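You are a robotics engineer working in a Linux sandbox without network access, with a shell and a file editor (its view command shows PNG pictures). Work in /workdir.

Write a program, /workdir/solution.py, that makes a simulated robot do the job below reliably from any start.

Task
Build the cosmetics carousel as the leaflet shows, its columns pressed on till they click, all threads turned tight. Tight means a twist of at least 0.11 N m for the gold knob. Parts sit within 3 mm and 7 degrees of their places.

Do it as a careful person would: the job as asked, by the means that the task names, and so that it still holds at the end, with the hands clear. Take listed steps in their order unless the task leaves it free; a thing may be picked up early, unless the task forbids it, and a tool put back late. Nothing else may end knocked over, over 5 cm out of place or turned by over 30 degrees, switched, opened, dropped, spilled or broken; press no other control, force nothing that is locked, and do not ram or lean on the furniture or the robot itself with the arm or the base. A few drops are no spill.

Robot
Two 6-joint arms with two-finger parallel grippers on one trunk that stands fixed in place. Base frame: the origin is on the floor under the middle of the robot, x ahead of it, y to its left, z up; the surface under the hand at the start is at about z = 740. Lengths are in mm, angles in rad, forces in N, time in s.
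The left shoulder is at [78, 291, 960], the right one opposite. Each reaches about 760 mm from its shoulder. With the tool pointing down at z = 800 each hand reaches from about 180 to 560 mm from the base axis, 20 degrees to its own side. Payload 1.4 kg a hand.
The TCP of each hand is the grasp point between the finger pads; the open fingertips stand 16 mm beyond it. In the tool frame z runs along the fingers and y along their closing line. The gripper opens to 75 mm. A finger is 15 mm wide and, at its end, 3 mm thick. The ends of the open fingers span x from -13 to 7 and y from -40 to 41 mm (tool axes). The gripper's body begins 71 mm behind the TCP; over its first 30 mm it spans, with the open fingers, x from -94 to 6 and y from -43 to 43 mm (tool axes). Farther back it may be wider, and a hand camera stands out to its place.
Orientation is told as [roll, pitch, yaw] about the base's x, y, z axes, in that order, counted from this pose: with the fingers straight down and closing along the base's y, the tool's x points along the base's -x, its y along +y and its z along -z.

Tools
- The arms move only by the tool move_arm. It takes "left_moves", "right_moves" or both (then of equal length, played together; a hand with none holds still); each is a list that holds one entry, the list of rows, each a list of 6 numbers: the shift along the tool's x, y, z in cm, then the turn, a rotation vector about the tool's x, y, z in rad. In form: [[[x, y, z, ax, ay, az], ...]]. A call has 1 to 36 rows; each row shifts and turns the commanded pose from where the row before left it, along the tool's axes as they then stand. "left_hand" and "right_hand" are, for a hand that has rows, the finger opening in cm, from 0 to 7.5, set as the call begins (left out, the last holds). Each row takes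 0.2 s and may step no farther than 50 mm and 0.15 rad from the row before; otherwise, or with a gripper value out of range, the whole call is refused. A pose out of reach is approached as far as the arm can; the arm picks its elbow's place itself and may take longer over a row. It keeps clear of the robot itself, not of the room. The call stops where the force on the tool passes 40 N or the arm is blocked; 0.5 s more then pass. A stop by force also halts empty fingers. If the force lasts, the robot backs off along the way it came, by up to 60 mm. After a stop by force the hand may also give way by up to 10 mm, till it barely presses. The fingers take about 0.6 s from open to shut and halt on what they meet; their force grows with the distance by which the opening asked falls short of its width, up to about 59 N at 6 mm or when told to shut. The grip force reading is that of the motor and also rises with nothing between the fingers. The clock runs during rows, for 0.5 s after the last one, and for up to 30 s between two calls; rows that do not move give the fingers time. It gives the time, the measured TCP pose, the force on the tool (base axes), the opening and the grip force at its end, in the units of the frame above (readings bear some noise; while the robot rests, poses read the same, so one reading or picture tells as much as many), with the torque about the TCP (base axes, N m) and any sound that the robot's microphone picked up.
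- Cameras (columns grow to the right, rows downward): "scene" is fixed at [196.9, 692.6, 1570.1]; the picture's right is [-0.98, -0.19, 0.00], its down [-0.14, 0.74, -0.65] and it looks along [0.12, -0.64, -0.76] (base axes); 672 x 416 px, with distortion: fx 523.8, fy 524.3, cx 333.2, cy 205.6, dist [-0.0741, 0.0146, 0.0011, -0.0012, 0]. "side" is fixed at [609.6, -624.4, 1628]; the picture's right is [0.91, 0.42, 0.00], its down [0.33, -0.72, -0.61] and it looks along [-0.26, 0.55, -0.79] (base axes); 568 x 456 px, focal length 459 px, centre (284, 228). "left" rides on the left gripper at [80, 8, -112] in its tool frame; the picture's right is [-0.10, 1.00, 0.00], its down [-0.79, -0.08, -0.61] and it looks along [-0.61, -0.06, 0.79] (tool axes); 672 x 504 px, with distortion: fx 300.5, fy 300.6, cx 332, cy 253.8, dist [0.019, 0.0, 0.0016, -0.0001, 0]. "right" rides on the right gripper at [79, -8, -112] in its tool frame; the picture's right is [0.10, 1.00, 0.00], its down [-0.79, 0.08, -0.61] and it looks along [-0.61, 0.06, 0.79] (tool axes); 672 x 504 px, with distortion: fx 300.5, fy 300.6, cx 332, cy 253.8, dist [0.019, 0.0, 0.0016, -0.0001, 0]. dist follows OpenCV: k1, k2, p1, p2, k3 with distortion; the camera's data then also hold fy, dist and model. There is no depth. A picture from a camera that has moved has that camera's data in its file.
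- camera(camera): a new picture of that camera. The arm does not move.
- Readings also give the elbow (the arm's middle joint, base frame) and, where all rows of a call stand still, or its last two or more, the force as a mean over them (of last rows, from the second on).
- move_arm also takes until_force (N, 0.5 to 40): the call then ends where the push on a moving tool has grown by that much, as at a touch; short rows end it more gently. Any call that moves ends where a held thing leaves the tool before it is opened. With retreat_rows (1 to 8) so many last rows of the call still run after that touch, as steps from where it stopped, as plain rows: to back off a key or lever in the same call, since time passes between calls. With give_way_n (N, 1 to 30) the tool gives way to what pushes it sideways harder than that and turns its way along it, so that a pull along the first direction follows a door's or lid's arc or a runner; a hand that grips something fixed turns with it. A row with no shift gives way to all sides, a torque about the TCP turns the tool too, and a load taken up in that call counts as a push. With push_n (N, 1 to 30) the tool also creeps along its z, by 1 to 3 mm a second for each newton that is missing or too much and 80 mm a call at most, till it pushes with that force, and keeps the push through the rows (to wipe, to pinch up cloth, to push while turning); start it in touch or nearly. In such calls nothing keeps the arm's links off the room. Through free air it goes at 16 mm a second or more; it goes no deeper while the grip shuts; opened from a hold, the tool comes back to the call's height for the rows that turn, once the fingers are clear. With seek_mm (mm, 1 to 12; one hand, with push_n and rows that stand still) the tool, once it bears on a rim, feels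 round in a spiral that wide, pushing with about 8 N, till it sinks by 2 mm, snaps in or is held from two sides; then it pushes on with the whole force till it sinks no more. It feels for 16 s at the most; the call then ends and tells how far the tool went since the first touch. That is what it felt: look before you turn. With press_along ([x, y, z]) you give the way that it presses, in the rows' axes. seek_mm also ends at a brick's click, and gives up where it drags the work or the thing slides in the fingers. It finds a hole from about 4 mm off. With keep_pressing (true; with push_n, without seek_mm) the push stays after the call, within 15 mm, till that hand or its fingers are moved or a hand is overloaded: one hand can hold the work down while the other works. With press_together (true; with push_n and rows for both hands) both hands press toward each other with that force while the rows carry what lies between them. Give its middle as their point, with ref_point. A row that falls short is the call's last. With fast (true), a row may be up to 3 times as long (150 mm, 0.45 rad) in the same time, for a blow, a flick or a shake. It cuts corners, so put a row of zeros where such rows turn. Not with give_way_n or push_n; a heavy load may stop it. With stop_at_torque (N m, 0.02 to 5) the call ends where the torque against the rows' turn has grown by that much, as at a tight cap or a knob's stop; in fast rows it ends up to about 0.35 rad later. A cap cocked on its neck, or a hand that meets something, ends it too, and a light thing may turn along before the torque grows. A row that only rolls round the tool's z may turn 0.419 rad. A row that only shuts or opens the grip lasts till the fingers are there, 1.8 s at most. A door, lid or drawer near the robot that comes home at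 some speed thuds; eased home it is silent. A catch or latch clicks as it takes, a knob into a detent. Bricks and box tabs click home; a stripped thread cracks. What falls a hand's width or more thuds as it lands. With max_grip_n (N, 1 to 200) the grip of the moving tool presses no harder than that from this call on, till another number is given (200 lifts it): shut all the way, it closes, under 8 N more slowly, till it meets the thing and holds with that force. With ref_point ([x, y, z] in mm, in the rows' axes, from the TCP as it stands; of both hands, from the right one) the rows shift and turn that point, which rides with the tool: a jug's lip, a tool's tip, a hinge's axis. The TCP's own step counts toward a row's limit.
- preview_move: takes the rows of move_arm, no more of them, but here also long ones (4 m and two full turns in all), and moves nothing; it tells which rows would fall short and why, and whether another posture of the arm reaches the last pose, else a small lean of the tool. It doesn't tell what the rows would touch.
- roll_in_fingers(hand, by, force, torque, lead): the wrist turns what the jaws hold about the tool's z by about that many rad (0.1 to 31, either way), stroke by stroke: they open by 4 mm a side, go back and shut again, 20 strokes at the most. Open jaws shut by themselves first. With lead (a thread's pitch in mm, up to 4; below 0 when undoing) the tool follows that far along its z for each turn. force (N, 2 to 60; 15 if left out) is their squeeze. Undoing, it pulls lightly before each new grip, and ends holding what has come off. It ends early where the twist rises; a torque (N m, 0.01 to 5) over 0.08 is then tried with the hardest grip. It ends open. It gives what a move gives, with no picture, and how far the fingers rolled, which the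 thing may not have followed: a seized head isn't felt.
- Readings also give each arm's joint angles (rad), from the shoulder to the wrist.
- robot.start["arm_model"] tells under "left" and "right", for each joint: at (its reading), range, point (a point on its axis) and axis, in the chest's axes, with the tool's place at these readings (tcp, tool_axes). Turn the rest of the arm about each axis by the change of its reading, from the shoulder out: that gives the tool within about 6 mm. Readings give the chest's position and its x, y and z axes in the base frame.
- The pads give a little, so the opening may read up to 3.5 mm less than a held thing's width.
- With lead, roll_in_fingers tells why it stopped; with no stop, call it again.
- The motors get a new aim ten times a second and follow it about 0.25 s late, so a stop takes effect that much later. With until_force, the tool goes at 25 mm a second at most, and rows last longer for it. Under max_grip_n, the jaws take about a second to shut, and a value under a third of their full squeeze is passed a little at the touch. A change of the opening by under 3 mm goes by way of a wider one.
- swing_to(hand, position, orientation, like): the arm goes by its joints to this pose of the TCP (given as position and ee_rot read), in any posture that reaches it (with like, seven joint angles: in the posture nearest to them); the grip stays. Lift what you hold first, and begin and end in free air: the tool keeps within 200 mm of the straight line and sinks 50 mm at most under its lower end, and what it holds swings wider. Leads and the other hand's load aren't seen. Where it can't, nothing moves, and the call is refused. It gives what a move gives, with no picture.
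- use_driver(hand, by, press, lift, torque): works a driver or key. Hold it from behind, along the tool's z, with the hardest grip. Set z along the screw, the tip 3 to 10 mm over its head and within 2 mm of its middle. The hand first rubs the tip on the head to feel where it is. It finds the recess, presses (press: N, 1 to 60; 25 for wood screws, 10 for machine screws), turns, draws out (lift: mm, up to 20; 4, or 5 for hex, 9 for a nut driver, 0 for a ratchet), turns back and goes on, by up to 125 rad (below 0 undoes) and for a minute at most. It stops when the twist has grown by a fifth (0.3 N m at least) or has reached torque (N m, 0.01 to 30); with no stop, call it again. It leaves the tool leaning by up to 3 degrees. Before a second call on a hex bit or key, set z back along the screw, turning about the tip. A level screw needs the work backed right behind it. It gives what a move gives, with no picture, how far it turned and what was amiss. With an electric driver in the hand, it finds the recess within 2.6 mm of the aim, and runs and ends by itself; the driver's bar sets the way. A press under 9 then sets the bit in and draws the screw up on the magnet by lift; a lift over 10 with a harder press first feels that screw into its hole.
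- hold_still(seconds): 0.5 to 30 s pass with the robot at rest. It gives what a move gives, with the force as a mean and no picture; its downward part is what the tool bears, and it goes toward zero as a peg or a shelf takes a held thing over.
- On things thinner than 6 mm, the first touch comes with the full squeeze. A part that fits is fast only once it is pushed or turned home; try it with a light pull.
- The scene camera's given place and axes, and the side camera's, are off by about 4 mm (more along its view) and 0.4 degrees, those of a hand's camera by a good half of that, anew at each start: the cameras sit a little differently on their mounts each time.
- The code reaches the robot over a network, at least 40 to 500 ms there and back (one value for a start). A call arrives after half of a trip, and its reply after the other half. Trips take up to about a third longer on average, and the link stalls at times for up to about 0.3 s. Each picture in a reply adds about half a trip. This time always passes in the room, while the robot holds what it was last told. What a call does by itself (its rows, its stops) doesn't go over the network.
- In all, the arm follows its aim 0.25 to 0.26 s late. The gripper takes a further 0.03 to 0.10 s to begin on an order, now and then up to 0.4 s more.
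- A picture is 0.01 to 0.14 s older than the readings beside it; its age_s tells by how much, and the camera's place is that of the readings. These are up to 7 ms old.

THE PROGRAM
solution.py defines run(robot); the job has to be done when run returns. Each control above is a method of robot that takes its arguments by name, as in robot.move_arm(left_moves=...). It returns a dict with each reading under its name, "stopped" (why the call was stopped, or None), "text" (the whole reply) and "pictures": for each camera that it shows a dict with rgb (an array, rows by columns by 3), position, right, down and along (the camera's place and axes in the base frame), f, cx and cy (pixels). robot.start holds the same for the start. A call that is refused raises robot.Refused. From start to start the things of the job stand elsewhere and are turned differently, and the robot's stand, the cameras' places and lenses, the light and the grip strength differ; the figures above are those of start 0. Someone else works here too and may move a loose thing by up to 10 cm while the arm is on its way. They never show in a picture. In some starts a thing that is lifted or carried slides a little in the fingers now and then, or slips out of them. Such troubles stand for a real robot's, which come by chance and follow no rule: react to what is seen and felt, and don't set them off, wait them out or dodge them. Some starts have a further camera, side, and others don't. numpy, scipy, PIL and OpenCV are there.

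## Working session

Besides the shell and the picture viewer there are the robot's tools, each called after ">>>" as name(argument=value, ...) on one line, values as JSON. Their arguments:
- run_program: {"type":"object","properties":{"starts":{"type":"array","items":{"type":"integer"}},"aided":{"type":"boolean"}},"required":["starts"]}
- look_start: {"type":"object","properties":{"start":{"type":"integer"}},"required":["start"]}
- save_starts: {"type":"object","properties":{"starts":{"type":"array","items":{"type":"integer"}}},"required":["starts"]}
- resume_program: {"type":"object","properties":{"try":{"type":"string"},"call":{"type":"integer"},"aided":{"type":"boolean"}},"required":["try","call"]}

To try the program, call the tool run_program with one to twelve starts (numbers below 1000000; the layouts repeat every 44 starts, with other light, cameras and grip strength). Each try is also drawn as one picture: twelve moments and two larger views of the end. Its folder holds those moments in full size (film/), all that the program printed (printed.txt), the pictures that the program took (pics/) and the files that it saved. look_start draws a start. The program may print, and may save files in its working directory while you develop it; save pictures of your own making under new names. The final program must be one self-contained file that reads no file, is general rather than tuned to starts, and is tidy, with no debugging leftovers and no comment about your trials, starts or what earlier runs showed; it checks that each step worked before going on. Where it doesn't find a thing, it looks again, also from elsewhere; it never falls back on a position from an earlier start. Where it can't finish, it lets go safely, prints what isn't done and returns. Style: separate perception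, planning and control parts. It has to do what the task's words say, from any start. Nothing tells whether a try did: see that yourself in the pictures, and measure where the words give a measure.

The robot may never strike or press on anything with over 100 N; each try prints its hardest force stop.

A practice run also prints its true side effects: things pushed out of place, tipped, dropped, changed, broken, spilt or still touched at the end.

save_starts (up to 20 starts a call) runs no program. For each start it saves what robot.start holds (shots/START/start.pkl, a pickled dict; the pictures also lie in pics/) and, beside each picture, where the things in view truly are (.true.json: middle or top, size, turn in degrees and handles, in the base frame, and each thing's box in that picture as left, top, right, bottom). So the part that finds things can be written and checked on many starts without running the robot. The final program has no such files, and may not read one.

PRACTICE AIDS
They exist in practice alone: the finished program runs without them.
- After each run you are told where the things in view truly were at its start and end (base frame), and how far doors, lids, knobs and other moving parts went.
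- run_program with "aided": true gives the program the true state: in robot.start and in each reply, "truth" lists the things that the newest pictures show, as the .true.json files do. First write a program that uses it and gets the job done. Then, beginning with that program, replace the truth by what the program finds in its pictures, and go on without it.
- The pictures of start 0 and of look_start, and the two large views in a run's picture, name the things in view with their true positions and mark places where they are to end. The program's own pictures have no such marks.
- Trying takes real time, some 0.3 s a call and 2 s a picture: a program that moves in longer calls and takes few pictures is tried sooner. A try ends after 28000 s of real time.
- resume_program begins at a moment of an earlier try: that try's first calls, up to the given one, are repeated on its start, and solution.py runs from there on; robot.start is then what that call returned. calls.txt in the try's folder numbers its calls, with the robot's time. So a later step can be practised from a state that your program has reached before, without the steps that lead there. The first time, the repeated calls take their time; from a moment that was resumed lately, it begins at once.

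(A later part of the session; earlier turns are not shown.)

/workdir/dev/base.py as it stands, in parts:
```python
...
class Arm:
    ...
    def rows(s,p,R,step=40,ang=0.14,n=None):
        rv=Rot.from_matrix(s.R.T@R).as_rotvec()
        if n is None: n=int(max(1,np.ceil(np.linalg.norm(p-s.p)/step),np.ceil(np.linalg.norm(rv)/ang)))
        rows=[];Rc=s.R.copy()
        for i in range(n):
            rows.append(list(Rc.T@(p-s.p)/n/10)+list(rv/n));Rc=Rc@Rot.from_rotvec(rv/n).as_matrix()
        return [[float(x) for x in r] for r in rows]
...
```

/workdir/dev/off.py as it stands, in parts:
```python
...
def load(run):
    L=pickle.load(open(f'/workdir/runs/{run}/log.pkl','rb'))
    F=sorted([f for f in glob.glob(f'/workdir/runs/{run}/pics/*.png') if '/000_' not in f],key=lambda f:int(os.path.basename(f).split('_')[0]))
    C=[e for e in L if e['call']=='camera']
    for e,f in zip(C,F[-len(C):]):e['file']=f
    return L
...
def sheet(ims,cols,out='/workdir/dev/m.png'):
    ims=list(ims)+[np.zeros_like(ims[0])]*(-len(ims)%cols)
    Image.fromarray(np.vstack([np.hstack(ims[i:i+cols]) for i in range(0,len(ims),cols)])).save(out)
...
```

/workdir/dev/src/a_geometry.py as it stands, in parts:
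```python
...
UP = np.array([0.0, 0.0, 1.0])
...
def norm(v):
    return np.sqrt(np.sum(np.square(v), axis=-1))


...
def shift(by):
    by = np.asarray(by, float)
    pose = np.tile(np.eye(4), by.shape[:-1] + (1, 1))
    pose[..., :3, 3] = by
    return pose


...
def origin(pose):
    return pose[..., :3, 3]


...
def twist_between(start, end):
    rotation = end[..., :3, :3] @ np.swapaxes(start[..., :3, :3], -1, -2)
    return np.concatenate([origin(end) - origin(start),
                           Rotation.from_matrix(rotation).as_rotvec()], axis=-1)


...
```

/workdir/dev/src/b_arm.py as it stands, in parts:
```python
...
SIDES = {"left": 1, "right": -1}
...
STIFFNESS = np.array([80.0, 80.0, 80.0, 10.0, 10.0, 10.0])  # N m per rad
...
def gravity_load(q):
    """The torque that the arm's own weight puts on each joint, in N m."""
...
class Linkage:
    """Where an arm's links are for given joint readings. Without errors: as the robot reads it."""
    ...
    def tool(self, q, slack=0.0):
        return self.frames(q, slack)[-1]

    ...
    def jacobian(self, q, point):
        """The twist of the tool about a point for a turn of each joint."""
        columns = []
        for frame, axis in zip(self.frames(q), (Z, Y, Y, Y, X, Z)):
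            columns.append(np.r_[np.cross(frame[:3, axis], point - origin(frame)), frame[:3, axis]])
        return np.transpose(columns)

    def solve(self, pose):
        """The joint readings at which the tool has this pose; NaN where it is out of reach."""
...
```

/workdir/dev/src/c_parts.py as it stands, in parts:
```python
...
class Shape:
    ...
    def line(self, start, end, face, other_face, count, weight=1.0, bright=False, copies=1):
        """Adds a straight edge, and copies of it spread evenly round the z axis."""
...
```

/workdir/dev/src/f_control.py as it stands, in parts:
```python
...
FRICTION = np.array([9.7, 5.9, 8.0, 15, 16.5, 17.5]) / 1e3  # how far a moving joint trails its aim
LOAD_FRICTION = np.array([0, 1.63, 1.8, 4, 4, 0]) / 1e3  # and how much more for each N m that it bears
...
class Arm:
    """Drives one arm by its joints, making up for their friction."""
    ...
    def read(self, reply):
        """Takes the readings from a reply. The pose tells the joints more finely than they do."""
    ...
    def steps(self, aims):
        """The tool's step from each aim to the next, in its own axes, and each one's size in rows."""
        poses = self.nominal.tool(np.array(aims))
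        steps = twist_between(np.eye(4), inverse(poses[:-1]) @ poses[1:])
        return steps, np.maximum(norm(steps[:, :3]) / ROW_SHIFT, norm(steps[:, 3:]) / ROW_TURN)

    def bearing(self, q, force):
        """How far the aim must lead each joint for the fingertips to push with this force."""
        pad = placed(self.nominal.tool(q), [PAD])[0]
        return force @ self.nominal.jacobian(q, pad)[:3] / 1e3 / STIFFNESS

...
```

```bash
cd /workdir; cat dev/src/e_planning.py; cat dev/t8.py dev/tr.py dev/lg.py dev/ed.py dev/off.py
```

```text
# ======================================================================================
# Planning
# ======================================================================================

# Balls that enclose the robot: (x, z, radius) along a finger, and (x, y, z, radius) on each link.
FINGER_BALLS = np.array([(4.5, 14.8, 3), (-5.5, 14.8, 3), (4, 7, 3), (-11, 7, 3), (3.5, -2, 3.5), (-7, -2, 3.5),
                         (-17, -2, 3.5), (2, -16, 4.5), (-13, -16, 4.5), (-27, -16, 4.5), (-2, -38, 8),
                         (-21, -38, 8), (-39, -38, 8), (-5, -60, 12), (-30, -60, 12), (-54, -60, 12)])
LINK_BALLS = {
    1: [(0, 0, z, 45) for z in (160, 212, 264)],
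    2: [(-ELBOW_OFFSET, 0, z, 40) for z in range(0, 246, 49)],
    3: [(0, 0, 74, 40), (-62, 0, 74, 40)],
    6: [(x, y, -86, 17) for x in (-9, -32, -56, -79) for y in (-28, 0, 28)]
       + [(-87, y, -78, 9) for y in (-36, -14, 14, 36)] + [(-1, y, -78, 9) for y in (-36, 36)]
       + [(-44, 0, -122, 36), (50, 0, -120, 12), (85, 8, -119, 21), (85, -8, -119, 21)],
}
LEAFLET_GAP, LEAFLET_SLOPE, WALL_GAP = 25.0, 1.0, 170.0  # how the room closes in beyond the mat
BACK_OFF = 45.0  # how far the open hand stands back from a grip
HEEDED = 30.0  # things farther off than this are no concern
REGRIP_COST = 6.0


def robot_balls(linkage, q, gap, load=None):
    """The centres and radii of balls round an arm and what it holds."""
    x, z, radius = FINGER_BALLS.T
    hand = [np.c_[x, side * (gap / 2 + radius), z, radius] for side in (1, -1)]
    if load:
        points = placed(load.pose, np.r_[load.shape.corners, load.shape.inside][::2])
        hand.append(np.c_[points, np.full(len(points), 0.15 * load.shape.size)])
    balls = [(link, np.array(b, float)) for link, b in [*LINK_BALLS.items(), (6, np.vstack(hand))]]
    frames = linkage.frames(q)
    return (np.concatenate([placed(frames[link], b[:, :3]) for link, b in balls], axis=-2),
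            np.concatenate([b[:, 3] for _, b in balls]))


def opening(width):
    """How far the fingers open for a thing of this width."""
    return min(75.0, width + (17 if width > 40 else 13))


def symmetries(kind):
    return turn(Z, np.arange(0, 2 * np.pi - 0.01, kind.period or np.pi / 12))


def grips(kind):
    """The ways to hold a kind of part, as pairs of a width and tool poses in the part's axes."""
    height, width, _ = kind.hold
    tumbles = kind in (LONG_COLUMN, SHORT_COLUMN, KNOB)
    all_round = pointing(0, np.radians(np.arange(-180, 180, 7.5))) @ shift(-PAD)
    from_above = all_round[all_round[:, 2, 2] < -0.3]
    ways = [(width, rise(height) @ (all_round if tumbles else from_above))]
    if kind in (LONG_COLUMN, SHORT_COLUMN):
        ways.append((width, rise(height / 2) @ all_round))
    if kind in DIVIDERS:
        ways.append((width, shift([kind.shape.corners[:, 0].min() + 14, 0, height + 2]) @ from_above))
    if kind is SHORT_COLUMN:
        end_to_end = shift(kind.shape.centre) @ turn(X, [[QUARTER], [-QUARTER]]) @ all_round
        ways.append((49, end_to_end.reshape(-1, 4, 4)))
    return ways


def shortest_way(costs, start, goal):
    """The nodes along the cheapest way through a table of costs; None if there is no way."""
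    total, before = dijkstra(np.where(np.isfinite(costs), costs + 1e-6, 0), indices=start, return_predecessors=True)
    if np.isinf(total[goal]):
        return None
    way = [goal]
    while way[0] != start:
        way.insert(0, before[way[0]])
    return way


@dataclass
class Transfer:
    """How to pick a thing up, and where to set it down for a new grip if it can't go straight home."""
    side: str
    grip: np.ndarray
    width: float
    stopover: np.ndarray = None


class Planner:
    """Chooses grips, postures and routes. It moves nothing."""

    def __init__(self, scene):
        self.scene = scene

    def azimuth(self, side, point):
        return np.arctan2(*(point - origin(self.scene.linkages[side].base))[1::-1])

    def posture(self, side, radius, inward, height, heading=0.0, tilt=0.15):
        """A posture told from the arm's own base, with angles counted toward the robot's middle."""
        linkage, sense = self.scene.arms[side].nominal, -SIDES[side]
        over_base = shift([*origin(linkage.base)[:2], height]) @ turn(Z, sense * inward)
        return linkage.solve(over_base @ shift([radius, 0, 0]) @ pointing(sense * heading, tilt))

    def parked(self, side):
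        return self.posture(side, 250, -0.5, 1030)

    def overlook(self, side, spot, heading):
        """A posture well above everything from which the hand's camera has a spot of the table before it."""
        linkage = self.scene.arms[side].nominal
        for tilt in np.arange(0.1, 1.2, 0.1):
            turned = pointing(self.azimuth(side, spot) + heading, tilt)
            q = linkage.solve(shift(spot) @ turned @ shift([30, 0, -190 / np.cos(tilt) - 30 * np.tan(tilt)]))
            if joint_room(q) > 0.1:
                return q
        return self.parked(side)

    def room(self, centres, radii, ignore=()):
        """How far each ball stays from the table, the leaflets, the wall and the things."""
        mat, mat_pose = self.scene.mat
        height = centres[..., 2] - TABLE_TOP
        short = mat.corners[:, 0].max() - (centres - origin(mat_pose)) @ mat_pose[:3, 0]
        leaflet = (short + LEAFLET_GAP) * np.sin(LEAFLET_SLOPE) + height * np.cos(LEAFLET_SLOPE)
        room = np.min([height, leaflet, short + WALL_GAP], axis=0)
        for shape, pose in self.scene.bodies(but=ignore) + [self.scene.mat]:
            corners, margin = placed(pose, shape.corners), (radii + HEEDED)[..., None]
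            near = np.all((centres > corners.min(axis=0) - margin) & (centres < corners.max(axis=0) + margin), -1)
            if near.any():
                room[near] = np.minimum(room[near], shape.distance(placed(inverse(pose), centres[near])))
        return np.minimum(room - radii, HEEDED)

    def clearance(self, side, q, gap, load=None, ignore=(), other_q=None):
        """How far each ball of an arm stays from everything, the other arm included."""
        centres, radii = robot_balls(self.scene.linkages[side], q, gap, load)
        room = self.room(centres, radii, [*ignore, self.scene.held(side)])
        other = self.scene.arms[OTHER[side]]
        others, other_radii = robot_balls(other.nominal, other.q if other_q is None else other_q, other.gap)
        apart = (cdist(centres.reshape(-1, 3), others) - other_radii).min(axis=1).reshape(room.shape)
        return np.minimum(room, apart - radii - 10)

    def strain(self, side, tools, gap, load=None, ignore=()):
        """How awkward each pose of the tool is; infinite where the arm can't take it."""
        strain = np.full(tools.shape[:-2], np.inf)
        able = tools[..., 2, 2] < -0.2
        q = self.scene.linkages[side].solve(tools[able])
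        able[able] = within = joint_room(q) > 0.04
        if within.any():
            q = q[within]
            room = self.clearance(side, q, gap, load, ignore, self.parked(OTHER[side]))
            cost = (np.arccos(-tools[able][:, 2, 2].clip(-1, 1)) / 0.7) ** 2 + 0.15 * norm(q[:, 4:]) ** 2
            cost += np.exp(-joint_room(q) / 0.15) + 0.15 * np.exp(-np.maximum(room, 0) / 6).sum(axis=1)
            strain[able] = np.where(room.min(axis=1) > -0.5, cost, np.inf)
        return strain

    def handling(self, side, thing, tools, width, lift):
        """How awkward it is to take or leave the thing with each pose of the tool."""
        cost = self.strain(side, tools, opening(width), ignore=[thing])
        for station, gap in ((tools, width), (tools @ rise(-BACK_OFF), opening(width)), (rise(lift) @ tools, width)):
            able = np.isfinite(cost)
            cost[able] += 0.2 * self.strain(side, station[able], gap, ignore=[thing])
        return cost

    def options(self, thing, places, lift):
        """The cost of each kind of grip at each place, and those grips as they suit the first place."""
        costs, transfers = [], []
        for side, (width, poses) in itertools.product(SIDES, grips(thing.kind)):
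            variants = symmetries(thing.kind) @ poses[:, None]
            cost = self.handling(side, thing, places[:, None, None] @ variants, width, lift)
            off_axis = norm(placed(poses, [PAD])[:, 0, :2])
            costs.append(cost.min(axis=2) + off_axis / 40)
            transfers += [Transfer(side, alike[best], width) for alike, best in zip(variants, cost[0].argmin(axis=1))]
        return np.hstack(costs), transfers

    def stopovers(self, thing):
        """Poses in which the thing could rest on free parts of the mat."""
        mat, mat_pose = self.scene.mat
        size = thing.shape.size
        half_x, half_y = mat.corners.max(axis=0)[:2] - 0.5 * size - 15
        spots = placed(mat_pose, np.transpose(grid(np.linspace(-half_x, half_x, 21),
                                                   np.linspace(-half_y, half_y, 45), [MAT_TOP + 3])))
        free = np.min([shape.distance(placed(inverse(pose), spots))
                       for shape, pose in self.scene.bodies(but=[thing])], axis=0) - size
        chosen = []
        while len(chosen) < 8 and free.max() > 4:
            chosen.append(spots[free.argmax()] - 3 * UP)
            free[norm(spots - chosen[-1]) < 90] = 0
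        tips = (0, 90, 180) if thing.kind in (LONG_COLUMN, SHORT_COLUMN, KNOB) else (0,)
        rests = np.concatenate([resting(range(0, 360 if tip == 90 else 90, 30), [tip]) for tip in tips])
        return (shift(np.reshape(chosen, (-1, 1, 3))) @ grounded(thing.shape, rests)).reshape(-1, 4, 4)

    def transfer(self, thing, goals, lift):
        """The first step of the best way to bring the thing to one of the goals; None if there is none."""
        places = np.array([thing.pose, *goals])
        costs, transfers = self.options(thing, places, lift)
        costs = np.array([costs[0], costs[1:].min(axis=0)])
        if costs.sum(axis=0).min() > 2 * REGRIP_COST:
            places = np.r_[places[:2], self.stopovers(thing)]
            costs = np.r_[costs, self.options(thing, places, 25)[0][2:]]
        hops = np.array([(cost + costs).min(axis=1) for cost in costs]) + REGRIP_COST
        way = shortest_way(hops, 0, 1)
        if way is None:
            return None
        best = transfers[np.argmin(costs[0] + costs[way[1]])]
        return replace(best, stopover=places[way[1]] if len(way) > 2 else None)

    def placing(self, thing, goals, lift):
        """The best of the goals for a held thing, as it now sits in the fingers, and its index."""
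        poses = np.array(goals)[:, None] @ symmetries(thing.kind)
        width = self.scene.arms[thing.holder].gap + 2
        tools = poses @ inverse(thing.pose)
        cost = np.minimum(self.handling(thing.holder, thing, rise(3) @ tools, width, lift - 3),
                          self.strain(thing.holder, rise(lift) @ tools, width) + 30)
        best = np.unravel_index(cost.argmin(), cost.shape)
        return (poses[best], best[0]) if np.isfinite(cost[best]) else (None, None)

    def straight(self, side, q, by):
        """Postures that shift the tool along a straight line, as far as it reaches."""
        linkage = self.scene.linkages[side]
        line = linkage.solve(shift(np.linspace(0, 1, 7)[:, None] * by) @ linkage.tool(q))
        return np.r_[[q], line[1:][np.cumprod(joint_room(line[1:]) > 0.02) > 0]]

    def route(self, side, goal, gap):
        """Postures that lead the arm and what it holds to the goal, clear of everything; or None."""
        linkage, start = self.scene.linkages[side], self.scene.arms[side].q
        load = self.scene.held(side)
        nodes = [start, goal, self.parked(side)]
        up, back = grid([0, 35, 80, 150, 240], [0, 60, 150])
        for tool in linkage.tool(np.array([start, goal])):
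            inward = unit((origin(linkage.base) - origin(tool)) * [1, 1, 0])
            nodes.extend(linkage.solve(shift(np.outer(up, UP) + np.outer(back, inward))[1:] @ tool))
        nodes = np.array(nodes[:2] + [q for q in nodes[2:] if joint_room(q) > 0.04])
        tightest = min(0.0, self.clearance(side, nodes[:2], gap, load).min() - 1)
        lengths = cdist(*[nodes * [500, 500, 450, 250, 180, 100]] * 2)
        costs, checked = lengths + 60, set()
        while way := shortest_way(costs, 0, 1):
            unchecked = set(itertools.pairwise(way)) - checked
            if not unchecked:
                return nodes[way[1:]]
            for a, b in unchecked:
                postures = np.linspace(nodes[a], nodes[b], int(lengths[a, b] / 15) + 3)
                room = self.clearance(side, postures, gap, load).min(axis=1)
                crowding = 25 * lengths[a, b] * np.mean((1 - room / HEEDED) ** 3)
                costs[a, b] += crowding if room.min() > tightest else np.inf
            checked |= unchecked
        return None

    def viewpoint(self, view, points, turns, near, used=()):
        """A posture from which the hand that took this view would see the points well: with one of the
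        tool's turns, not far from the posture near, and away from eyes already used. None if none does."""
        side, linkage = view.side, self.scene.linkages[view.side]
        load, middle = self.scene.held(side), points.mean(axis=0)
        mask = view.open.copy()
        if load:
            view.cover(mask, placed(linkage.tool(view.q) @ load.pose, load.shape.corners))
        mask = cv2.blur(mask, (41, 41), borderType=cv2.BORDER_CONSTANT)
        across, down, distance = grid([-0.75, -0.4, 0, 0.4, 0.75], [-0.55, -0.3, 0], [170, 220, 280, 360, 460])
        sights = unit(np.c_[across, down, np.ones(len(down))]) * distance[:, None]
        tools = (shift(middle) @ turns[:, None] @ shift(-placed(linkage.mount, sights))).reshape(-1, 4, 4)
        q = linkage.solve(tools)
        q = q[joint_room(q) > 0.06]
        q = q[self.clearance(side, q, self.scene.arms[side].gap, load).min(axis=1, initial=HEEDED) > 18]
        if not len(q):
            return None
        cameras = linkage.camera(q)
        shown = sample(mask, view.project(placed(view.pose @ inverse(cameras), points)))
        cost = norm(origin(cameras) - middle) / 300 + 0.35 * norm(q - near)
        for eye in used:
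            cost += 1.5 * np.exp(-(norm(unit(origin(cameras) - middle) - unit(eye - middle)) / 0.3) ** 2)
        best = np.argsort(cost - 3 * shown.mean(axis=1))[:25]
        for i, (shape, pose) in itertools.product(best, self.scene.bodies(but=[load])):
            if shape.distance(placed(inverse(pose), [middle]))[0] > 5:
                local = placed(inverse(pose), np.r_[[origin(cameras[i])], points])
                shown[i] *= ~shape.hides(local[0], local[1:])
        return q[min(best, key=lambda i: cost[i] - 3 * shown[i].mean())]

    def last_turns(self, side, carried, goal, girth):
        """How the shoulder's lift and the wrist alone must turn to bring a pose that the tool carries
        to the goal. girth tells how much its turn about the upright counts."""
        arm, linkage = self.scene.arms[side], self.scene.linkages[side]
        joints, weight = [1, 3, 4, 5], np.array([1, 1, 1, 10, 10, girth])
        change = np.zeros(6)
        for _ in range(3):
            pose = linkage.tool(arm.q + change, arm.slack) @ carried
            rows = linkage.jacobian(arm.q + change, origin(pose))[:, joints] * weight[:, None]
            miss = twist_between(pose, goal) * weight
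            change[joints] += np.linalg.solve(rows.T @ rows + 25 * np.eye(4), rows.T @ miss - 25 * change[joints])
        return change


exec(open('/workdir/dev/off.py').read())
for run in sys.argv[1:]:
  L=pickle.load(open(f'/workdir/runs/{run}/log.pkl','rb'))
  for side in SIDES:
    lk=Linkage(side);A=[];B=[];N=[];p0=np.array(L[0]['out'][side+'_position'])
    for e in L:
        if e.get('side')==side and 'aims' in e and abs(e['out'][side+'_ft_force'][2])<4:
            q=e['q'];w=np.r_[e['out'][side+'_ft_force'],np.array(e['out'][side+'_wrist_torque'])*1e3];d=-(w@lk.jacobian(q,origin(lk.tool(q))))/1e3/STIFFNESS
            B.append(d-(e['aim']-q));A.append(np.linalg.inv(lk.jacobian(q,p0)));N.append(e['n'])
    A,B=np.array(A),np.array(B);W=np.array([1,1,1,.3,.4,.7]);print(run,side,'start rot',L[0]['out'][side+'_ee_rot'],p0)
    for I in np.array_split(np.arange(len(A)),3):
        x=np.linalg.lstsq((A[I]*W[:,None]).reshape(-1,6),(B[I]*W).ravel(),rcond=None)[0];print('  ',N[I[0]],x*[1,1,1,1e3,1e3,1e3],'res',((B[I]-A[I]@x).std(0)*1e3).round())
import sys,re
run=sys.argv[1];a=int(sys.argv[2]) if len(sys.argv)>2 else 0;b=int(sys.argv[3]) if len(sys.argv)>3 else 99999;keep=sys.argv[4] if len(sys.argv)>4 else '.'
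o='';last=''
for l in open(f'/workdir/runs/{run}/trace.txt'):
    try:n,t,r=l.strip().split(None,2);int(n)
    except Exception:continue
    if not a<=int(n)<=b:continue
    r=re.sub(r'"\w+ joints allow[^\]]*\],? ?','',r)
    if r.startswith(('REPLY {} None','CHECKPOINT')) and 'lost' not in r:continue
    if r.startswith('short'):r='s'+r.split()[1]
    if r.startswith('turns'):r='t('+' '.join('%.0f'%float(x) for x in re.findall(r'-?[\d.]+',r))+')'
    if r.startswith('press'):r='p'+r.split()[1]
    r=re.sub(r'-?\d+\.\d\d+',lambda m:'%.1f'%float(m[0]) if abs(float(m[0]))<30 else '%.0f'%float(m[0]),r);r=re.sub(r'\s+',' ',r).replace("'",'').replace('look ','').replace('grip ','g').replace('[ ','[')
    if r==last or not(r[:3].isupper() and r[:3].isalpha() or re.match(keep,r)):continue
    last=r;o+=(f'\n{n} {t} ' if r.startswith(('TRANS','TROUBLE','SCREW')) else ' ')+r.replace('TRANSFER ','')
print(o)
import pickle,sys,numpy as np
np.set_printoptions(precision=2,suppress=True,linewidth=190)
L=pickle.load(open(f'/workdir/runs/{sys.argv[1]}/log.pkl','rb'))
f=lambda v:' '.join('%.0f'%x for x in v)
for e in L:
    if int(sys.argv[2])<=e['n']<=int(sys.argv[3]):
        if 'aims' in e:print(e['n'],e['side'][0],len(e['aims']),'%.1f'%e['out']['clock'],'q',f(e['q']*1e3),'|aim-q',f((e['aim']-e['q'])*1e3),'|p',f(e['out'][e['side']+'_position']),'|F',f(e['out'][e['side']+'_ft_force']))
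        else:print(e['n'],e['call'],e['kw'] if e['call']!='camera' else '')
def sub(f,a,b,n=1):
    p='/workdir/dev/src/'+f if '/' not in f else f
    s=open(p).read()
    assert s.count(a)>=1,(f,a[:60],'missing')
    assert n==0 or s.count(a)==n,(f,a[:60],s.count(a))
    open(p,'w').write(s.replace(a,b))
def cut(f,a,b,new):
    p='/workdir/dev/src/'+f if '/' not in f else f
    s=open(p).read();i=s.index(a);j=s.index(b,i+1) if b else len(s)
    open(p,'w').write(s[:i]+new+s[j:])
P,C,PL,CT,J,A='d_perception.py','c_parts.py','e_planning.py','f_control.py','g_job.py','b_arm.py'
import sys,os;sys.path.insert(0,'/workdir/dev')
src=''.join(open(f'/workdir/dev/src/{f}').read() for f in sorted(os.listdir('/workdir/dev/src')) if f.endswith('.py'))
open('/tmp/sol_%d.py'%os.getpid(),'w').write(src);exec(compile(src,'/tmp/sol_%d.py'%os.getpid(),'exec'))
import pickle,glob,time,types
from PIL import Image
np.set_printoptions(precision=2,suppress=True,linewidth=190)
def load(run):
    L=pickle.load(open(f'/workdir/runs/{run}/log.pkl','rb'))
    F=sorted([f for f in glob.glob(f'/workdir/runs/{run}/pics/*.png') if '/000_' not in f],key=lambda f:int(os.path.basename(f).split('_')[0]))
    C=[e for e in L if e['call']=='camera']
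    for e,f in zip(C,F[-len(C):]):e['file']=f
    return L
def pic(run,e,side):
    return dict(e['out']['pictures'][side],rgb=np.array(Image.open(e.get('file',f"/workdir/runs/{run}/pics/000_{side}.png")).convert('RGB')))
def draw(view,bodies,sc=2,mask=True):
    im=cv2.resize((255*(view.rgb/255)**.7*((.7+.3*view.open[...,None]) if mask else 1)).astype(np.uint8),None,fx=sc,fy=sc,interpolation=cv2.INTER_CUBIC)
    for i,(sh,T) in enumerate(bodies):
        if len(sh.edges):
            e=view.visible_edges(sh,T,bodies[:i]+bodies[i+1:])[0]
            for u in view.project(placed(T,e[:,:3])): cv2.circle(im,tuple(np.round(((u+.5)*sc-.5)*16).astype(int)),10,(255,255,0) if sh.colour not in('gold','bamboo') else (0,255,255),-1,cv2.LINE_AA,4)
    return im
def sheet(ims,cols,out='/workdir/dev/m.png'):
    ims=list(ims)+[np.zeros_like(ims[0])]*(-len(ims)%cols)
    Image.fromarray(np.vstack([np.hstack(ims[i:i+cols]) for i in range(0,len(ims),cols)])).save(out)
TN={'foot':'carousel foot','large tray':'large round tray','medium tray':'medium round tray','small tray':'small round tray','long column':'long bamboo column','short column':'short bamboo column'}
def err(t,truth,pose=None):
    pose=t.pose if pose is None else pose
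    c=placed(pose,[t.shape.centre])[0];n=t.kind.name
    if 'rack' in n: C=[np.mean([x['centre'] for x in truth if x['name']==n[8:-1]],0)-[0,0,2]]
    else: C=[np.array(x['centre']) for x in truth if x['name']==TN.get(n,n)]
    return min([c-x for x in C],key=norm) if C else c*np.nan
```

```bash
cd /workdir; ls runs | tail -8; cat > dev/t9.py <<'EOF'
exec(open('/workdir/dev/off.py').read())
ims=[]
for run in sys.argv[1:]:
  L=pickle.load(open(f'/workdir/runs/{run}/log.pkl','rb'))
  for side in SIDES:
    lk=Linkage(side);R=[];N=[]
    for e in L:
        if e.get('side')==side and 'aims' in e:
            q=e['q'];w=np.r_[e['out'][side+'_ft_force'],np.array(e['out'][side+'_wrist_torque'])*1e3];d=-(w@lk.jacobian(q,origin(lk.tool(q))))/1e3/STIFFNESS
            t=twist_between(lk.tool(e['aim']),lk.tool(q+d));R.append(t*[1,1,1,1e3,1e3,1e3]);N.append(e['n'])
    R=np.array(R);im=np.full((240,700,3),255,np.uint8);sx=690/max(len(R),1)
    for y in range(-50,51,10):cv2.line(im,(0,120-2*y),(700,120-2*y),(200,200,200) if y else (0,0,0),1)
    for k,c in zip((3,4,5),((255,0,0),(0,160,0),(0,0,255))):
        cv2.polylines(im,[np.c_[np.arange(len(R))*sx,120-2*R[:,k]].astype(np.int32)],False,c,1,cv2.LINE_AA)
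    for i in range(0,len(R),max(1,len(R)//12)):cv2.putText(im,str(N[i]),(int(i*sx),235),0,.35,(0,0,0))
    cv2.putText(im,run+side,(5,12),0,.4,(0,0,0));ims.append(im)
sheet(ims,2)
EOF
python dev/t9.py $(ls runs | grep 013)
```

```text
011_start5
012_start0
012_start10
012_start3
013_start0
013_start14
013_start33
013_start43
```

View /workdir/dev/m.png

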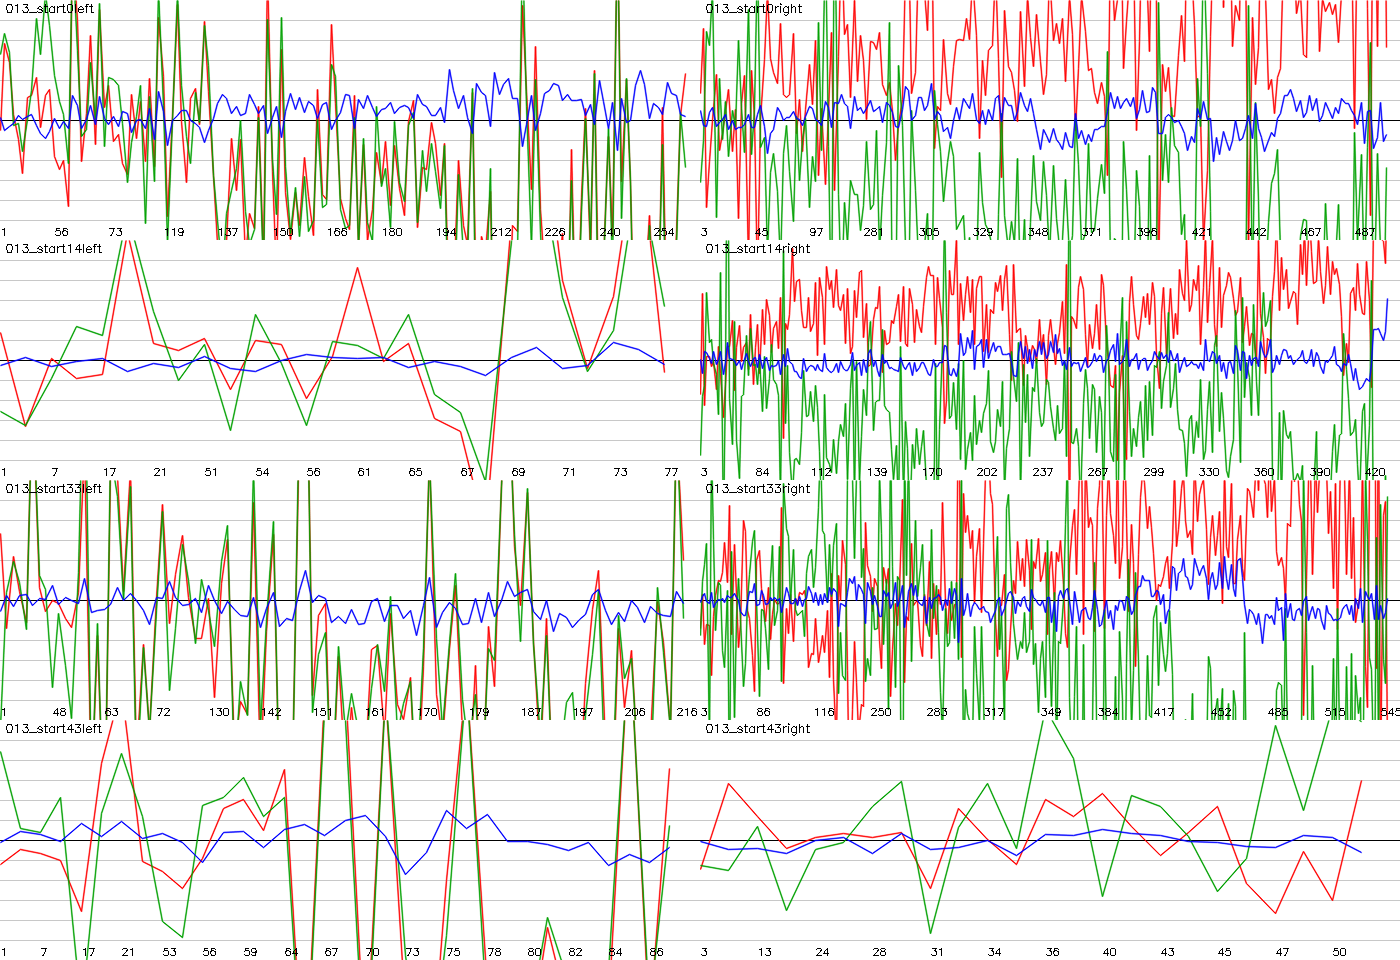

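```bash
cd /workdir; head -c 1500 runs/013_start0/calls.txt; cat > dev/t9.py <<'EOF'
exec(open('/workdir/dev/off.py').read())
def T(s):
    P=shift(s[:3]);P[:3,:3]=Rotation.from_rotvec(s[3:]).as_matrix();return P
def Te(s,o):
    P=shift(s[:3]);P[:3,:3]=Rotation.from_euler(o,s[3:]).as_matrix();return P
H={'plain':T,'r3':lambda s:T(np.r_[s[:3].round(2),s[3:].round(3)]),'r2':lambda s:T(np.r_[s[:3].round(1),s[3:].round(2)]),
 'turnfirst':lambda s:T(np.r_[0,0,0,s[3:]])@shift(s[:3]),'eul':lambda s:Te(s,'xyz'),'EUL':lambda s:Te(s,'XYZ')}
for th in (3e-4,1e-3,2e-3,5e-3):H['th%g'%th]=lambda s,th=th:T(np.r_[s[:3],s[3:]*(norm(s[3:])>th)])
for th in (.1,.5,1):H['sh%g'%th]=lambda s,th=th:T(np.r_[s[:3]*(norm(s[:3])>th),s[3:]])
D={}
for run in sys.argv[1:]:
  L=pickle.load(open(f'/workdir/runs/{run}/log.pkl','rb'))
  for side in SIDES:
    arm=Arm(types.SimpleNamespace(start=L[0]['out']),side);lk=arm.nominal;calls=[];P0=lk.tool(arm.aim)
    for e in L:
        if e.get('side')==side and 'aims' in e:
            b=arm.bearing(e['aims'][-1],UP);load=(e['aim']-e['aims'][-1])@b/(b@b)
            aims=[q+arm.bearing(q,load*UP) for q in e['aims']];rows=[arm.aim]
            for aim,size in zip(aims,arm.steps([arm.aim,*aims])[1]):rows.extend(np.linspace(rows[-1],aim,int(1.2*size if size>1 else 0)+2)[1:])
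            q=e['q'];w=np.r_[e['out'][side+'_ft_force'],np.array(e['out'][side+'_wrist_torque'])*1e3];d=-(w@lk.jacobian(q,origin(lk.tool(q))))/1e3/STIFFNESS
            calls.append((e['n'],arm.steps(rows)[0],q,d,e['aim'],w));arm.aim=e['aim']
    D[run,side]=calls
    if len(calls)<100:continue
    print(run,side,len(calls),sum(len(c[1]) for c in calls))
    for h,f in H.items():
        P=P0;R=[]
        for n,st,q,d,aim,w in calls:
            for s in st:P=P@f(s)
            R.append(lk.solve(P)-q-d)
        print('  ',h,np.nanmedian(np.abs(R),0)*1e3)
pickle.dump(D,open('/tmp/D.pkl','wb'))
EOF
python dev/t9.py 013_start0 013_start14
```

```text
1 3.3 s move_arm
2 3.4 s camera
3 5.9 s move_arm
4 6.0 s camera
5 10.1 s move_arm
6 10.2 s camera
7 13.3 s move_arm
8 13.4 s camera
9 17.9 s move_arm
10 18.0 s camera
11 22.1 s move_arm
12 22.2 s camera
13 25.3 s move_arm
14 25.4 s camera
15 29.9 s move_arm
16 30.0 s camera
17 32.3 s move_arm
18 32.4 s camera
19 35.9 s move_arm
20 36.0 s camera
21 40.1 s move_arm
22 40.2 s camera
23 45.9 s move_arm
24 48.5 s move_arm
25 48.6 s camera
26 51.7 s move_arm
27 51.8 s camera
28 55.7 s move_arm
29 55.8 s camera
30 61.5 s move_arm
31 92.3 s move_arm
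32 92.4 s camera
33 95.5 s move_arm
34 96.7 s move_arm
35 98.2 s move_arm
36 101.1 s move_arm
37 101.2 s camera
38 107.9 s move_arm
39 108.0 s camera
40 109.4 s move_arm
41 109.5 s camera
42 112.2 s move_arm
43 115.4 s move_arm
44 117.0 s move_arm
45 118.3 s move_arm
46 119.3 s move_arm
47 121.7 s move_arm
48 121.8 s camera
49 127.0 s move_arm
50 131.0 s move_arm
51 131.1 s camera
52 134.0 s move_arm
53 135.2 s move_arm
54 136.4 s move_arm
55 137.4 s move_arm
56 140.1 s move_arm
57 140.2 s camera
58 148.1 s move_arm
59 149.9 s move_arm
60 150.0 s camera
61 157.1 s move_arm
62 157.2 s camera
63 158.5 s move_arm
64 159.7 s move_arm
65 160.9 s move_arm
66 163.6 s move_arm
67 166.4 s move_arm
68 168.1 s move_arm
69 169.7 s move_arm
70 171.3 s move_arm
71 172.6 s move_arm
72 173.6 s move_arm
73 176.0 s move_arm
74 176.1 s camera
75 183.1 s move_arm
76 188.6 s move_arm
77 188.7 s camera
78 191.8 s move_arm
79 193.1 s move_arm
80 194.1 s move_ar013_start0 left 152 1162
   plain [ 2.26  5.36  9.4  42.07  6.76  6.2 ]
   r3 [ 5.56  8.5   7.15 45.07  6.04 15.72]
   r2 [ 25.34  38.08 108.49  61.77  17.63   9.37]
   turnfirst [236.38 424.25 584.19 142.82  13.33 236.67]
   eul [ 4.91 25.76  7.57 49.36 13.65 11.64]
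   EUL [ 3.09 21.49 21.46 37.15 16.41  6.28]
   th0.0003 [ 2.01  6.01  7.74 41.66  6.74  6.3 ]
   th0.001 [ 2.16  6.13  8.33 41.66  6.67  6.1 ]
   th0.002 [ 2.21  6.14  9.87 42.07  6.41  5.45]
   th0.005 [14.72 28.78 62.73 34.11 19.23  9.6 ]
   sh0.1 [ 2.26  5.36  9.4  42.07  6.76  6.2 ]
   sh0.5 [ 2.33  5.4   8.6  41.73  6.76  6.  ]
   sh1 [ 2.9   5.29  7.58 49.87  6.74  5.32]
013_start0 right 215 1937
   plain [ 2.59  5.22 13.4  43.47  8.07  6.3 ]
   r3 [ 2.85  8.46  7.93 52.23  8.71  6.21]
   r2 [17.4  43.21 89.3  62.56 59.6  64.68]
   turnfirst [446.56 608.05 532.29  91.94  52.27 456.07]
   eul [  4.15  72.66  62.67 136.19  19.09  17.96]
   EUL [ 5.02 66.19 85.88 50.09 25.57 10.59]
   th0.0003 [ 2.44  9.21  6.24 48.73  8.13  6.09]
   th0.001 [ 2.5   8.13  6.79 45.76  7.92  6.14]
   th0.002 [ 2.46  9.14 22.76 32.5   8.59  6.21]
   th0.005 [ 3.58 15.81 75.29 30.64 15.26 10.17]
   sh0.1 [ 2.59  5.22 13.4  43.47  8.07  6.3 ]
   sh0.5 [ 3.04  4.75 13.55 43.87  8.15  6.59]
   sh1 [ 2.86  9.51 15.69 80.91  8.11  6.56]
013_start14 right 299 2104
   plain [ 2.7   4.05  7.83 29.01  7.58  5.44]
   r3 [ 2.85  5.86  6.07 30.8  10.74  7.54]
   r2 [ 20.28 138.2  102.78 136.38  36.13  29.19]
   turnfirst [123.77 322.84 210.07 126.52  12.22 122.24]
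   eul [ 2.52 18.95 10.4  52.15 15.09  6.98]
   EUL [ 3.61 14.48 25.13 17.37 10.01  5.15]
   th0.0003 [ 2.43  7.54  4.1  33.39  8.01  5.18]
   th0.001 [ 2.24  5.22 11.63 24.88 10.5   4.05]
   th0.002 [ 3.82  9.87 28.1  19.56 13.83  4.18]
   th0.005 [ 6.85 39.01 96.54 94.47 36.69 18.01]
   sh0.1 [ 2.7   4.05  7.83 29.01  7.58  5.44]
   sh0.5 [ 2.22  3.43  4.45 33.86  7.71  5.03]
   sh1 [ 2.97  4.41 12.11 51.79  7.55  5.23]
```

```bash
cd /workdir; cat > dev/t9.py <<'EOF'
exec(open('/workdir/dev/off.py').read())
ims=[]
for run in sys.argv[1:]:
  L=pickle.load(open(f'/workdir/runs/{run}/log.pkl','rb'))
  for side in SIDES:
    lk=Linkage(side);R=[];N=[];S=[]
    for e in L:
        if e.get('side')==side and 'aims' in e:
            q=e['q'];way=np.sign(e['aims'][-2]-e['aims'][-1]);N.append(e['n'])
            d=q+way*(FRICTION+LOAD_FRICTION*np.abs(gravity_load(q)))-e['aims'][-2]
            R.append(d*1e3 if e.get('follow') else d*np.nan)
    if len(R)<100:continue
    R=np.array(R);im=np.full((300,700,3),255,np.uint8);sx=690/max(len(R),1)
    for y in range(-40,41,10):cv2.line(im,(0,150-3*y),(700,150-3*y),(200,200,200) if y else (0,0,0),1)
    ok=np.isfinite(R[:,0])
    for k,c in zip((1,2,3),((255,0,0),(0,160,0),(0,0,255))):
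        cv2.polylines(im,[np.c_[np.arange(len(R))*sx,150-3*R[:,k]][ok].astype(np.int32)],False,c,1,cv2.LINE_AA)
    for i in range(0,len(R),max(1,len(R)//16)):cv2.putText(im,str(N[i]),(int(i*sx),295),0,.35,(0,0,0))
    cv2.putText(im,run+side,(5,12),0,.4,(0,0,0));ims.append(im)
sheet(ims,2)
EOF
python dev/t9.py $(ls runs | grep 013)
```

```text
(no output)
```

View /workdir/dev/m.png

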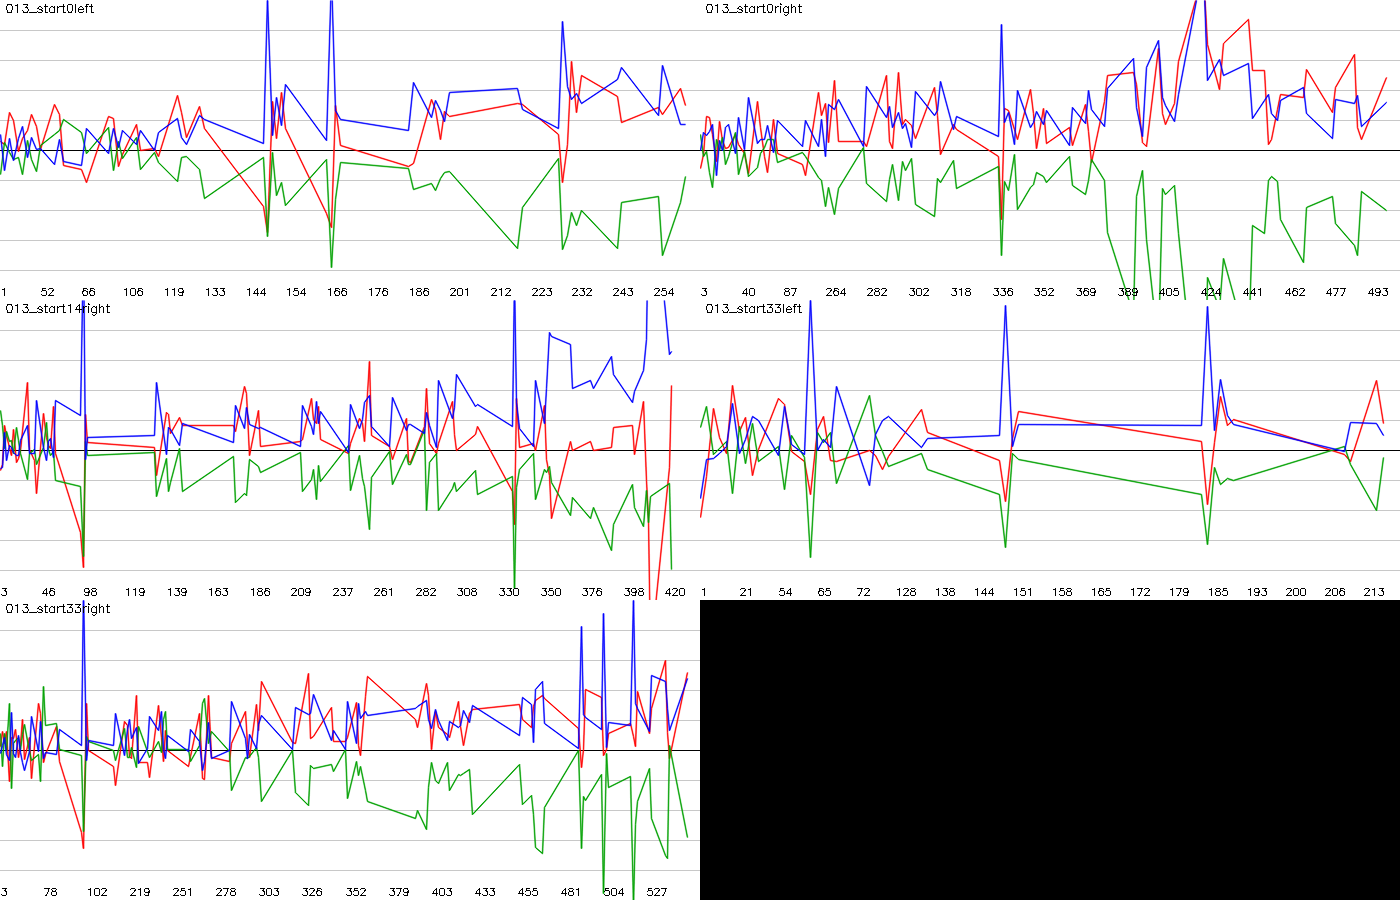

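```bash
cd /workdir; python dev/tr.py 013_start14 0 330 | cut -c1-620; grep -h swing runs/*/calls.txt -B1 | head -8; python dev/lg.py 013_start14 131 160
```

```text
 CHECKPOINT survey lost:
30 76s gr15 [546 -321 748] (right, 58, tilt, 7, False) r f0!:0/0 t(-1 -4 -1 5) g(0,) 56.0 r f0!:0/0 gr15*:85/77 r f0:72/58 gr15*:83/79 t(18 5 2 -1) s21.6 s4.4 p3 g(75.0,) 74.8 r f0:80/92 SEATED gr15 True [-0.4 0.5 4.3 -0.4 -0.6 -0.1]
49 148s lt1 [453 159.1 748] (left, 14, tilt, 15, False) l f0!:0/0 t(4 2 -0 -6) g(0,) 13.2 l f0!:0/0 lt1*:87/75 l f0:75/57 lt1*:87/75 l f0!:0/0 lt1*:87/75 t(27 -2 -6 2) s14.9 s5.2 p6 s4.0 p14 s2.5 p22 g(28.2,) 28.1 l lt1:85/90 SEATED lt1 True [0.1 -0.3 4.7 -0.4 -0.1 0.0]
76 213s td5 [243 -67 757] (right, 4, tilt, 2, False) r lt1:74/44 t(-1 -2 -2 -3) g(0,) 3.2 r lt1:78/49 td5*:80/48 r lt1:87/61 td5*:77/50 t(26 -4 -5 -2) r lt1:88/63 td5*:80/50 t(26 3 -0 -3) s18.8 s18.2 r lt1:87/60 td5*:79/51 t(10 -11 10 12) r lt1:87/59 td5*:80/50 t(10 -11 8 4) r lt1:86/59 td5*:79/50 t(9 -11 7 3) r lt1:85/59 td5*:77/51 t(9 -11 6 2) s8.8 s3.5 p6 s3.2 p14 g(18.2,) 18.2 r lt1:82/74 SEATED td5 True [-0.1 -0.2 0.4 -0.0 -0.1 0.3]
140 332s td6 [243.7 -29.6 752] (right, 4, tilt, 0, False) r lt1:82/47 t(-2 7 6 4) g(0,) 3.0 r lt1:77/52 td6*:81/50 r lt1:84/68 td6*:83/50 t(12 4 5 3) r lt1:84/68 td6*:84/50 t(13 2 4 -0) r lt1:85/68 td6*:84/50 t(16 5 2 -1) r lt1:83/68 td6*:84/50 t(16 2 3 0) s7.2 s0.1 p6 s-0.5 p14 g(18.0,) 17.8 r lt1:77/70 SEATED td6 True [-0.1 0.4 0.6 0.3 -0.1 0.1 ]
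183 408s td7 [243.9 4.8 752] (right, 4, tilt, 0, False) r lt1:81/58 t(2 -6 1 -2) g(0,) 3.0 r lt1:74/57 td7*:89/50 r lt1:79/60 td7*:91/50 t(18 3 1 6) r lt1:78/59 td7*:88/50 t(19 2 4 1) r lt1:79/58 td7*:94/50 t(20 3 -5 3) r lt1:79/59 td7*:89/50 t(21 0 1 2) s8.7 s0.2 p6 s-1.2 p14 g(18.0,) 18.1 r lt1:79/60 SEATED td7 True [-0.2 0.0 -0.7 -0.1 -0.2 -0.0]
222 480s td8 [244 39 751.8 ] (right, 4, tilt, 0, False) r lt1:76/44 t(-0 1 2 -3) g(0,) 3.1 r lt1:80/45 td8*:84/50 r lt1:87/45 td8*:82/50 t(20 -2 0 -4) r lt1:89/46 td8*:85/50 t(20 3 1 -2) s10.3 s0.3 p6 s-0.0 p14 g(18.1,) 18.0 r lt1:83/60 SEATED td8 True [0.1 -0.1 -0.5 -0.3 0.2 0.3]
251 545s lc16 [420 24.0 748] (right, 22, tilt, 7, False) r lt1:83/24 t(4 -4 1 -2) g(0,) 21.1 r lt1:91/22 lc16*:100/58 r lt1:77/52 lc16*:89/56 t(18 2 4 -2) s12.7 s2.0 REPLY {heard: snap} None p8 s0.2 p14 s-0.4 p20 s-0.8 p28 g(36.1,) 36.2 r lc16:86/99 SEATED lc16 True [0.5 -0.1 0.8 0.5 -0.2 -0.4]
277 602s mt2 [494. -467 748] (right, 14, tilt, 8, False) r lc16!:0/0 t(5 -4 -2 -2) g(0,) 13.3 r mt2*:86/77 lc16!:0/0 r mt2*:88/79 lc16:75/83 r mt2*:88/79 lc16!:0/0 t(13 -2 5 -1) s12.2 s1.5 p8 s1.0 p14 s0.2 p20 s-0.2 p28 g(28.3,) 28.1 r mt2:85/94 SEATED mt2 True [-0.1 0.1 1.1 -0.2 0.3 0. ]
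305 668s ld10 [243 -173 752] (right, 4, tilt, 15, False) r mt2!:0/0 t(6 -10 7 2) g(0,) 2.9 r mt2!:0/0 ld10*!:2/32 r mt2:86/62 ld10*:75/34 t(18 2 11 4) r mt2:81/64 ld10*:80/37 t(20 3 3 2)
31 14.0 s hold_still
32 14.9 s swing_to
--
102 106.1 s hold_still
103 106.9 s swing_to
--
11 13.6 s hold_still
12 14.5 s swing_to
131 r 3 315.8 q 513 402 1891 850 -17 309 |aim-q 1 0 -1 -12 4 0 |p 317 -137 846 |F -1 0 -0
132 r 3 317.3 q 513 403 1891 851 -15 309 |aim-q -0 -1 -0 -12 3 -0 |p 317 -137 846 |F -0 -0 0
133 r 8 319.9 q 513 426 1890 856 -15 309 |aim-q -1 -4 0 -4 -1 -1 |p 314 -138 840 |F -3 -1 1
134 r 9 322.6 q 514 439 1894 838 -15 310 |aim-q -0 5 12 -17 -0 -0 |p 315 -138 834 |F -0 -2 4
135 r 5 324.5 q 513 440 1894 838 -14 309 |aim-q 1 26 19 -41 8 0 |p 315 -138 834 |F -2 -2 6
136 r 5 326.5 q 512 441 1894 837 -12 310 |aim-q 1 54 35 -79 20 -1 |p 316 -138 834 |F -3 -2 14
137 r 3 328.1 q 512 439 1893 840 -15 310 |aim-q 0 2 0 -2 2 0 |p 315 -138 835 |F -1 -1 4
138 move_arm {'right_hand': 1.8199999999999998, 'max_grip_n': 200}
139 r 10 332.4 q 514 374 1793 1005 -15 309 |aim-q -1 -5 5 0 -0 1 |p 317 -137 879 |F -1 -1 1
140 camera 
141 r 11 336.3 q 868 415 1856 888 -36 824 |aim-q -1 -15 10 -1 2 5 |p 237 -32 851 |F 0 -0 0
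142 camera 
143 r 12 340.4 q 868 492 1937 722 -37 830 |aim-q -2 -7 6 -0 2 2 |p 236 -32 808 |F 1 -0 -0
144 r 3 341.9 q 870 491 1937 737 -22 829 |aim-q -2 1 0 -8 -8 1 |p 235 -36 808 |F -2 -1 0
145 r 3 343.4 q 871 491 1937 720 -31 829 |aim-q -1 -0 -0 8 1 5 |p 236 -32 808 |F -1 -1 -0
146 r 3 344.9 q 871 490 1938 729 -31 835 |aim-q -0 1 -0 -0 -0 -1 |p 235 -33 808 |F -1 -1 -0
147 move_arm {'right_hand': 0.0, 'max_grip_n': 200}
148 r 10 349.6 q 871 424 1882 856 -32 833 |aim-q -1 -3 0 -2 0 1 |p 234 -34 842 |F -1 -1 -1
149 camera 
150 r 30 357.4 q 435 731 1358 1041 -21 224 |aim-q -3 -9 7 -1 -5 0 |p 416 -120 847 |F 0 -0 -1
151 camera 
152 r 3 359.6 q 437 731 1356 1049 -11 229 |aim-q -2 -1 1 -4 -5 -2 |p 415 -121 847 |F -1 -1 -2
153 r 3 361.1 q 437 732 1356 1040 -16 227 |aim-q -0 -1 -0 6 -0 2 |p 417 -120 847 |F -1 -0 -1
154 r 3 362.7 q 437 731 1356 1048 -17 227 |aim-q -0 -1 -1 -2 1 -0 |p 415 -120 847 |F -1 0 -1
155 r 3 364.2 q 437 732 1354 1041 -16 229 |aim-q 0 -2 2 5 -1 -1 |p 417 -119 847 |F -2 -1 0
156 r 3 365.8 q 438 733 1353 1048 -17 228 |aim-q -1 -2 0 -2 -0 1 |p 415 -120 847 |F -2 -0 0
157 r 3 367.4 q 438 732 1354 1046 -17 228 |aim-q -1 -0 -1 -0 -0 -0 |p 416 -119 847 |F -2 -1 -2
158 camera 
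159 r 3 369.6 q 438 732 1350 1057 -9 229 |aim-q 0 -1 3 -8 -4 -1 |p 415 -121 848 |F -3 -1 -1
160 r 3 371.1 q 438 731 1352 1045 -15 228 |aim-q 0 1 -2 5 2 1 |p 417 -119 848 |F 0 -0 0
```

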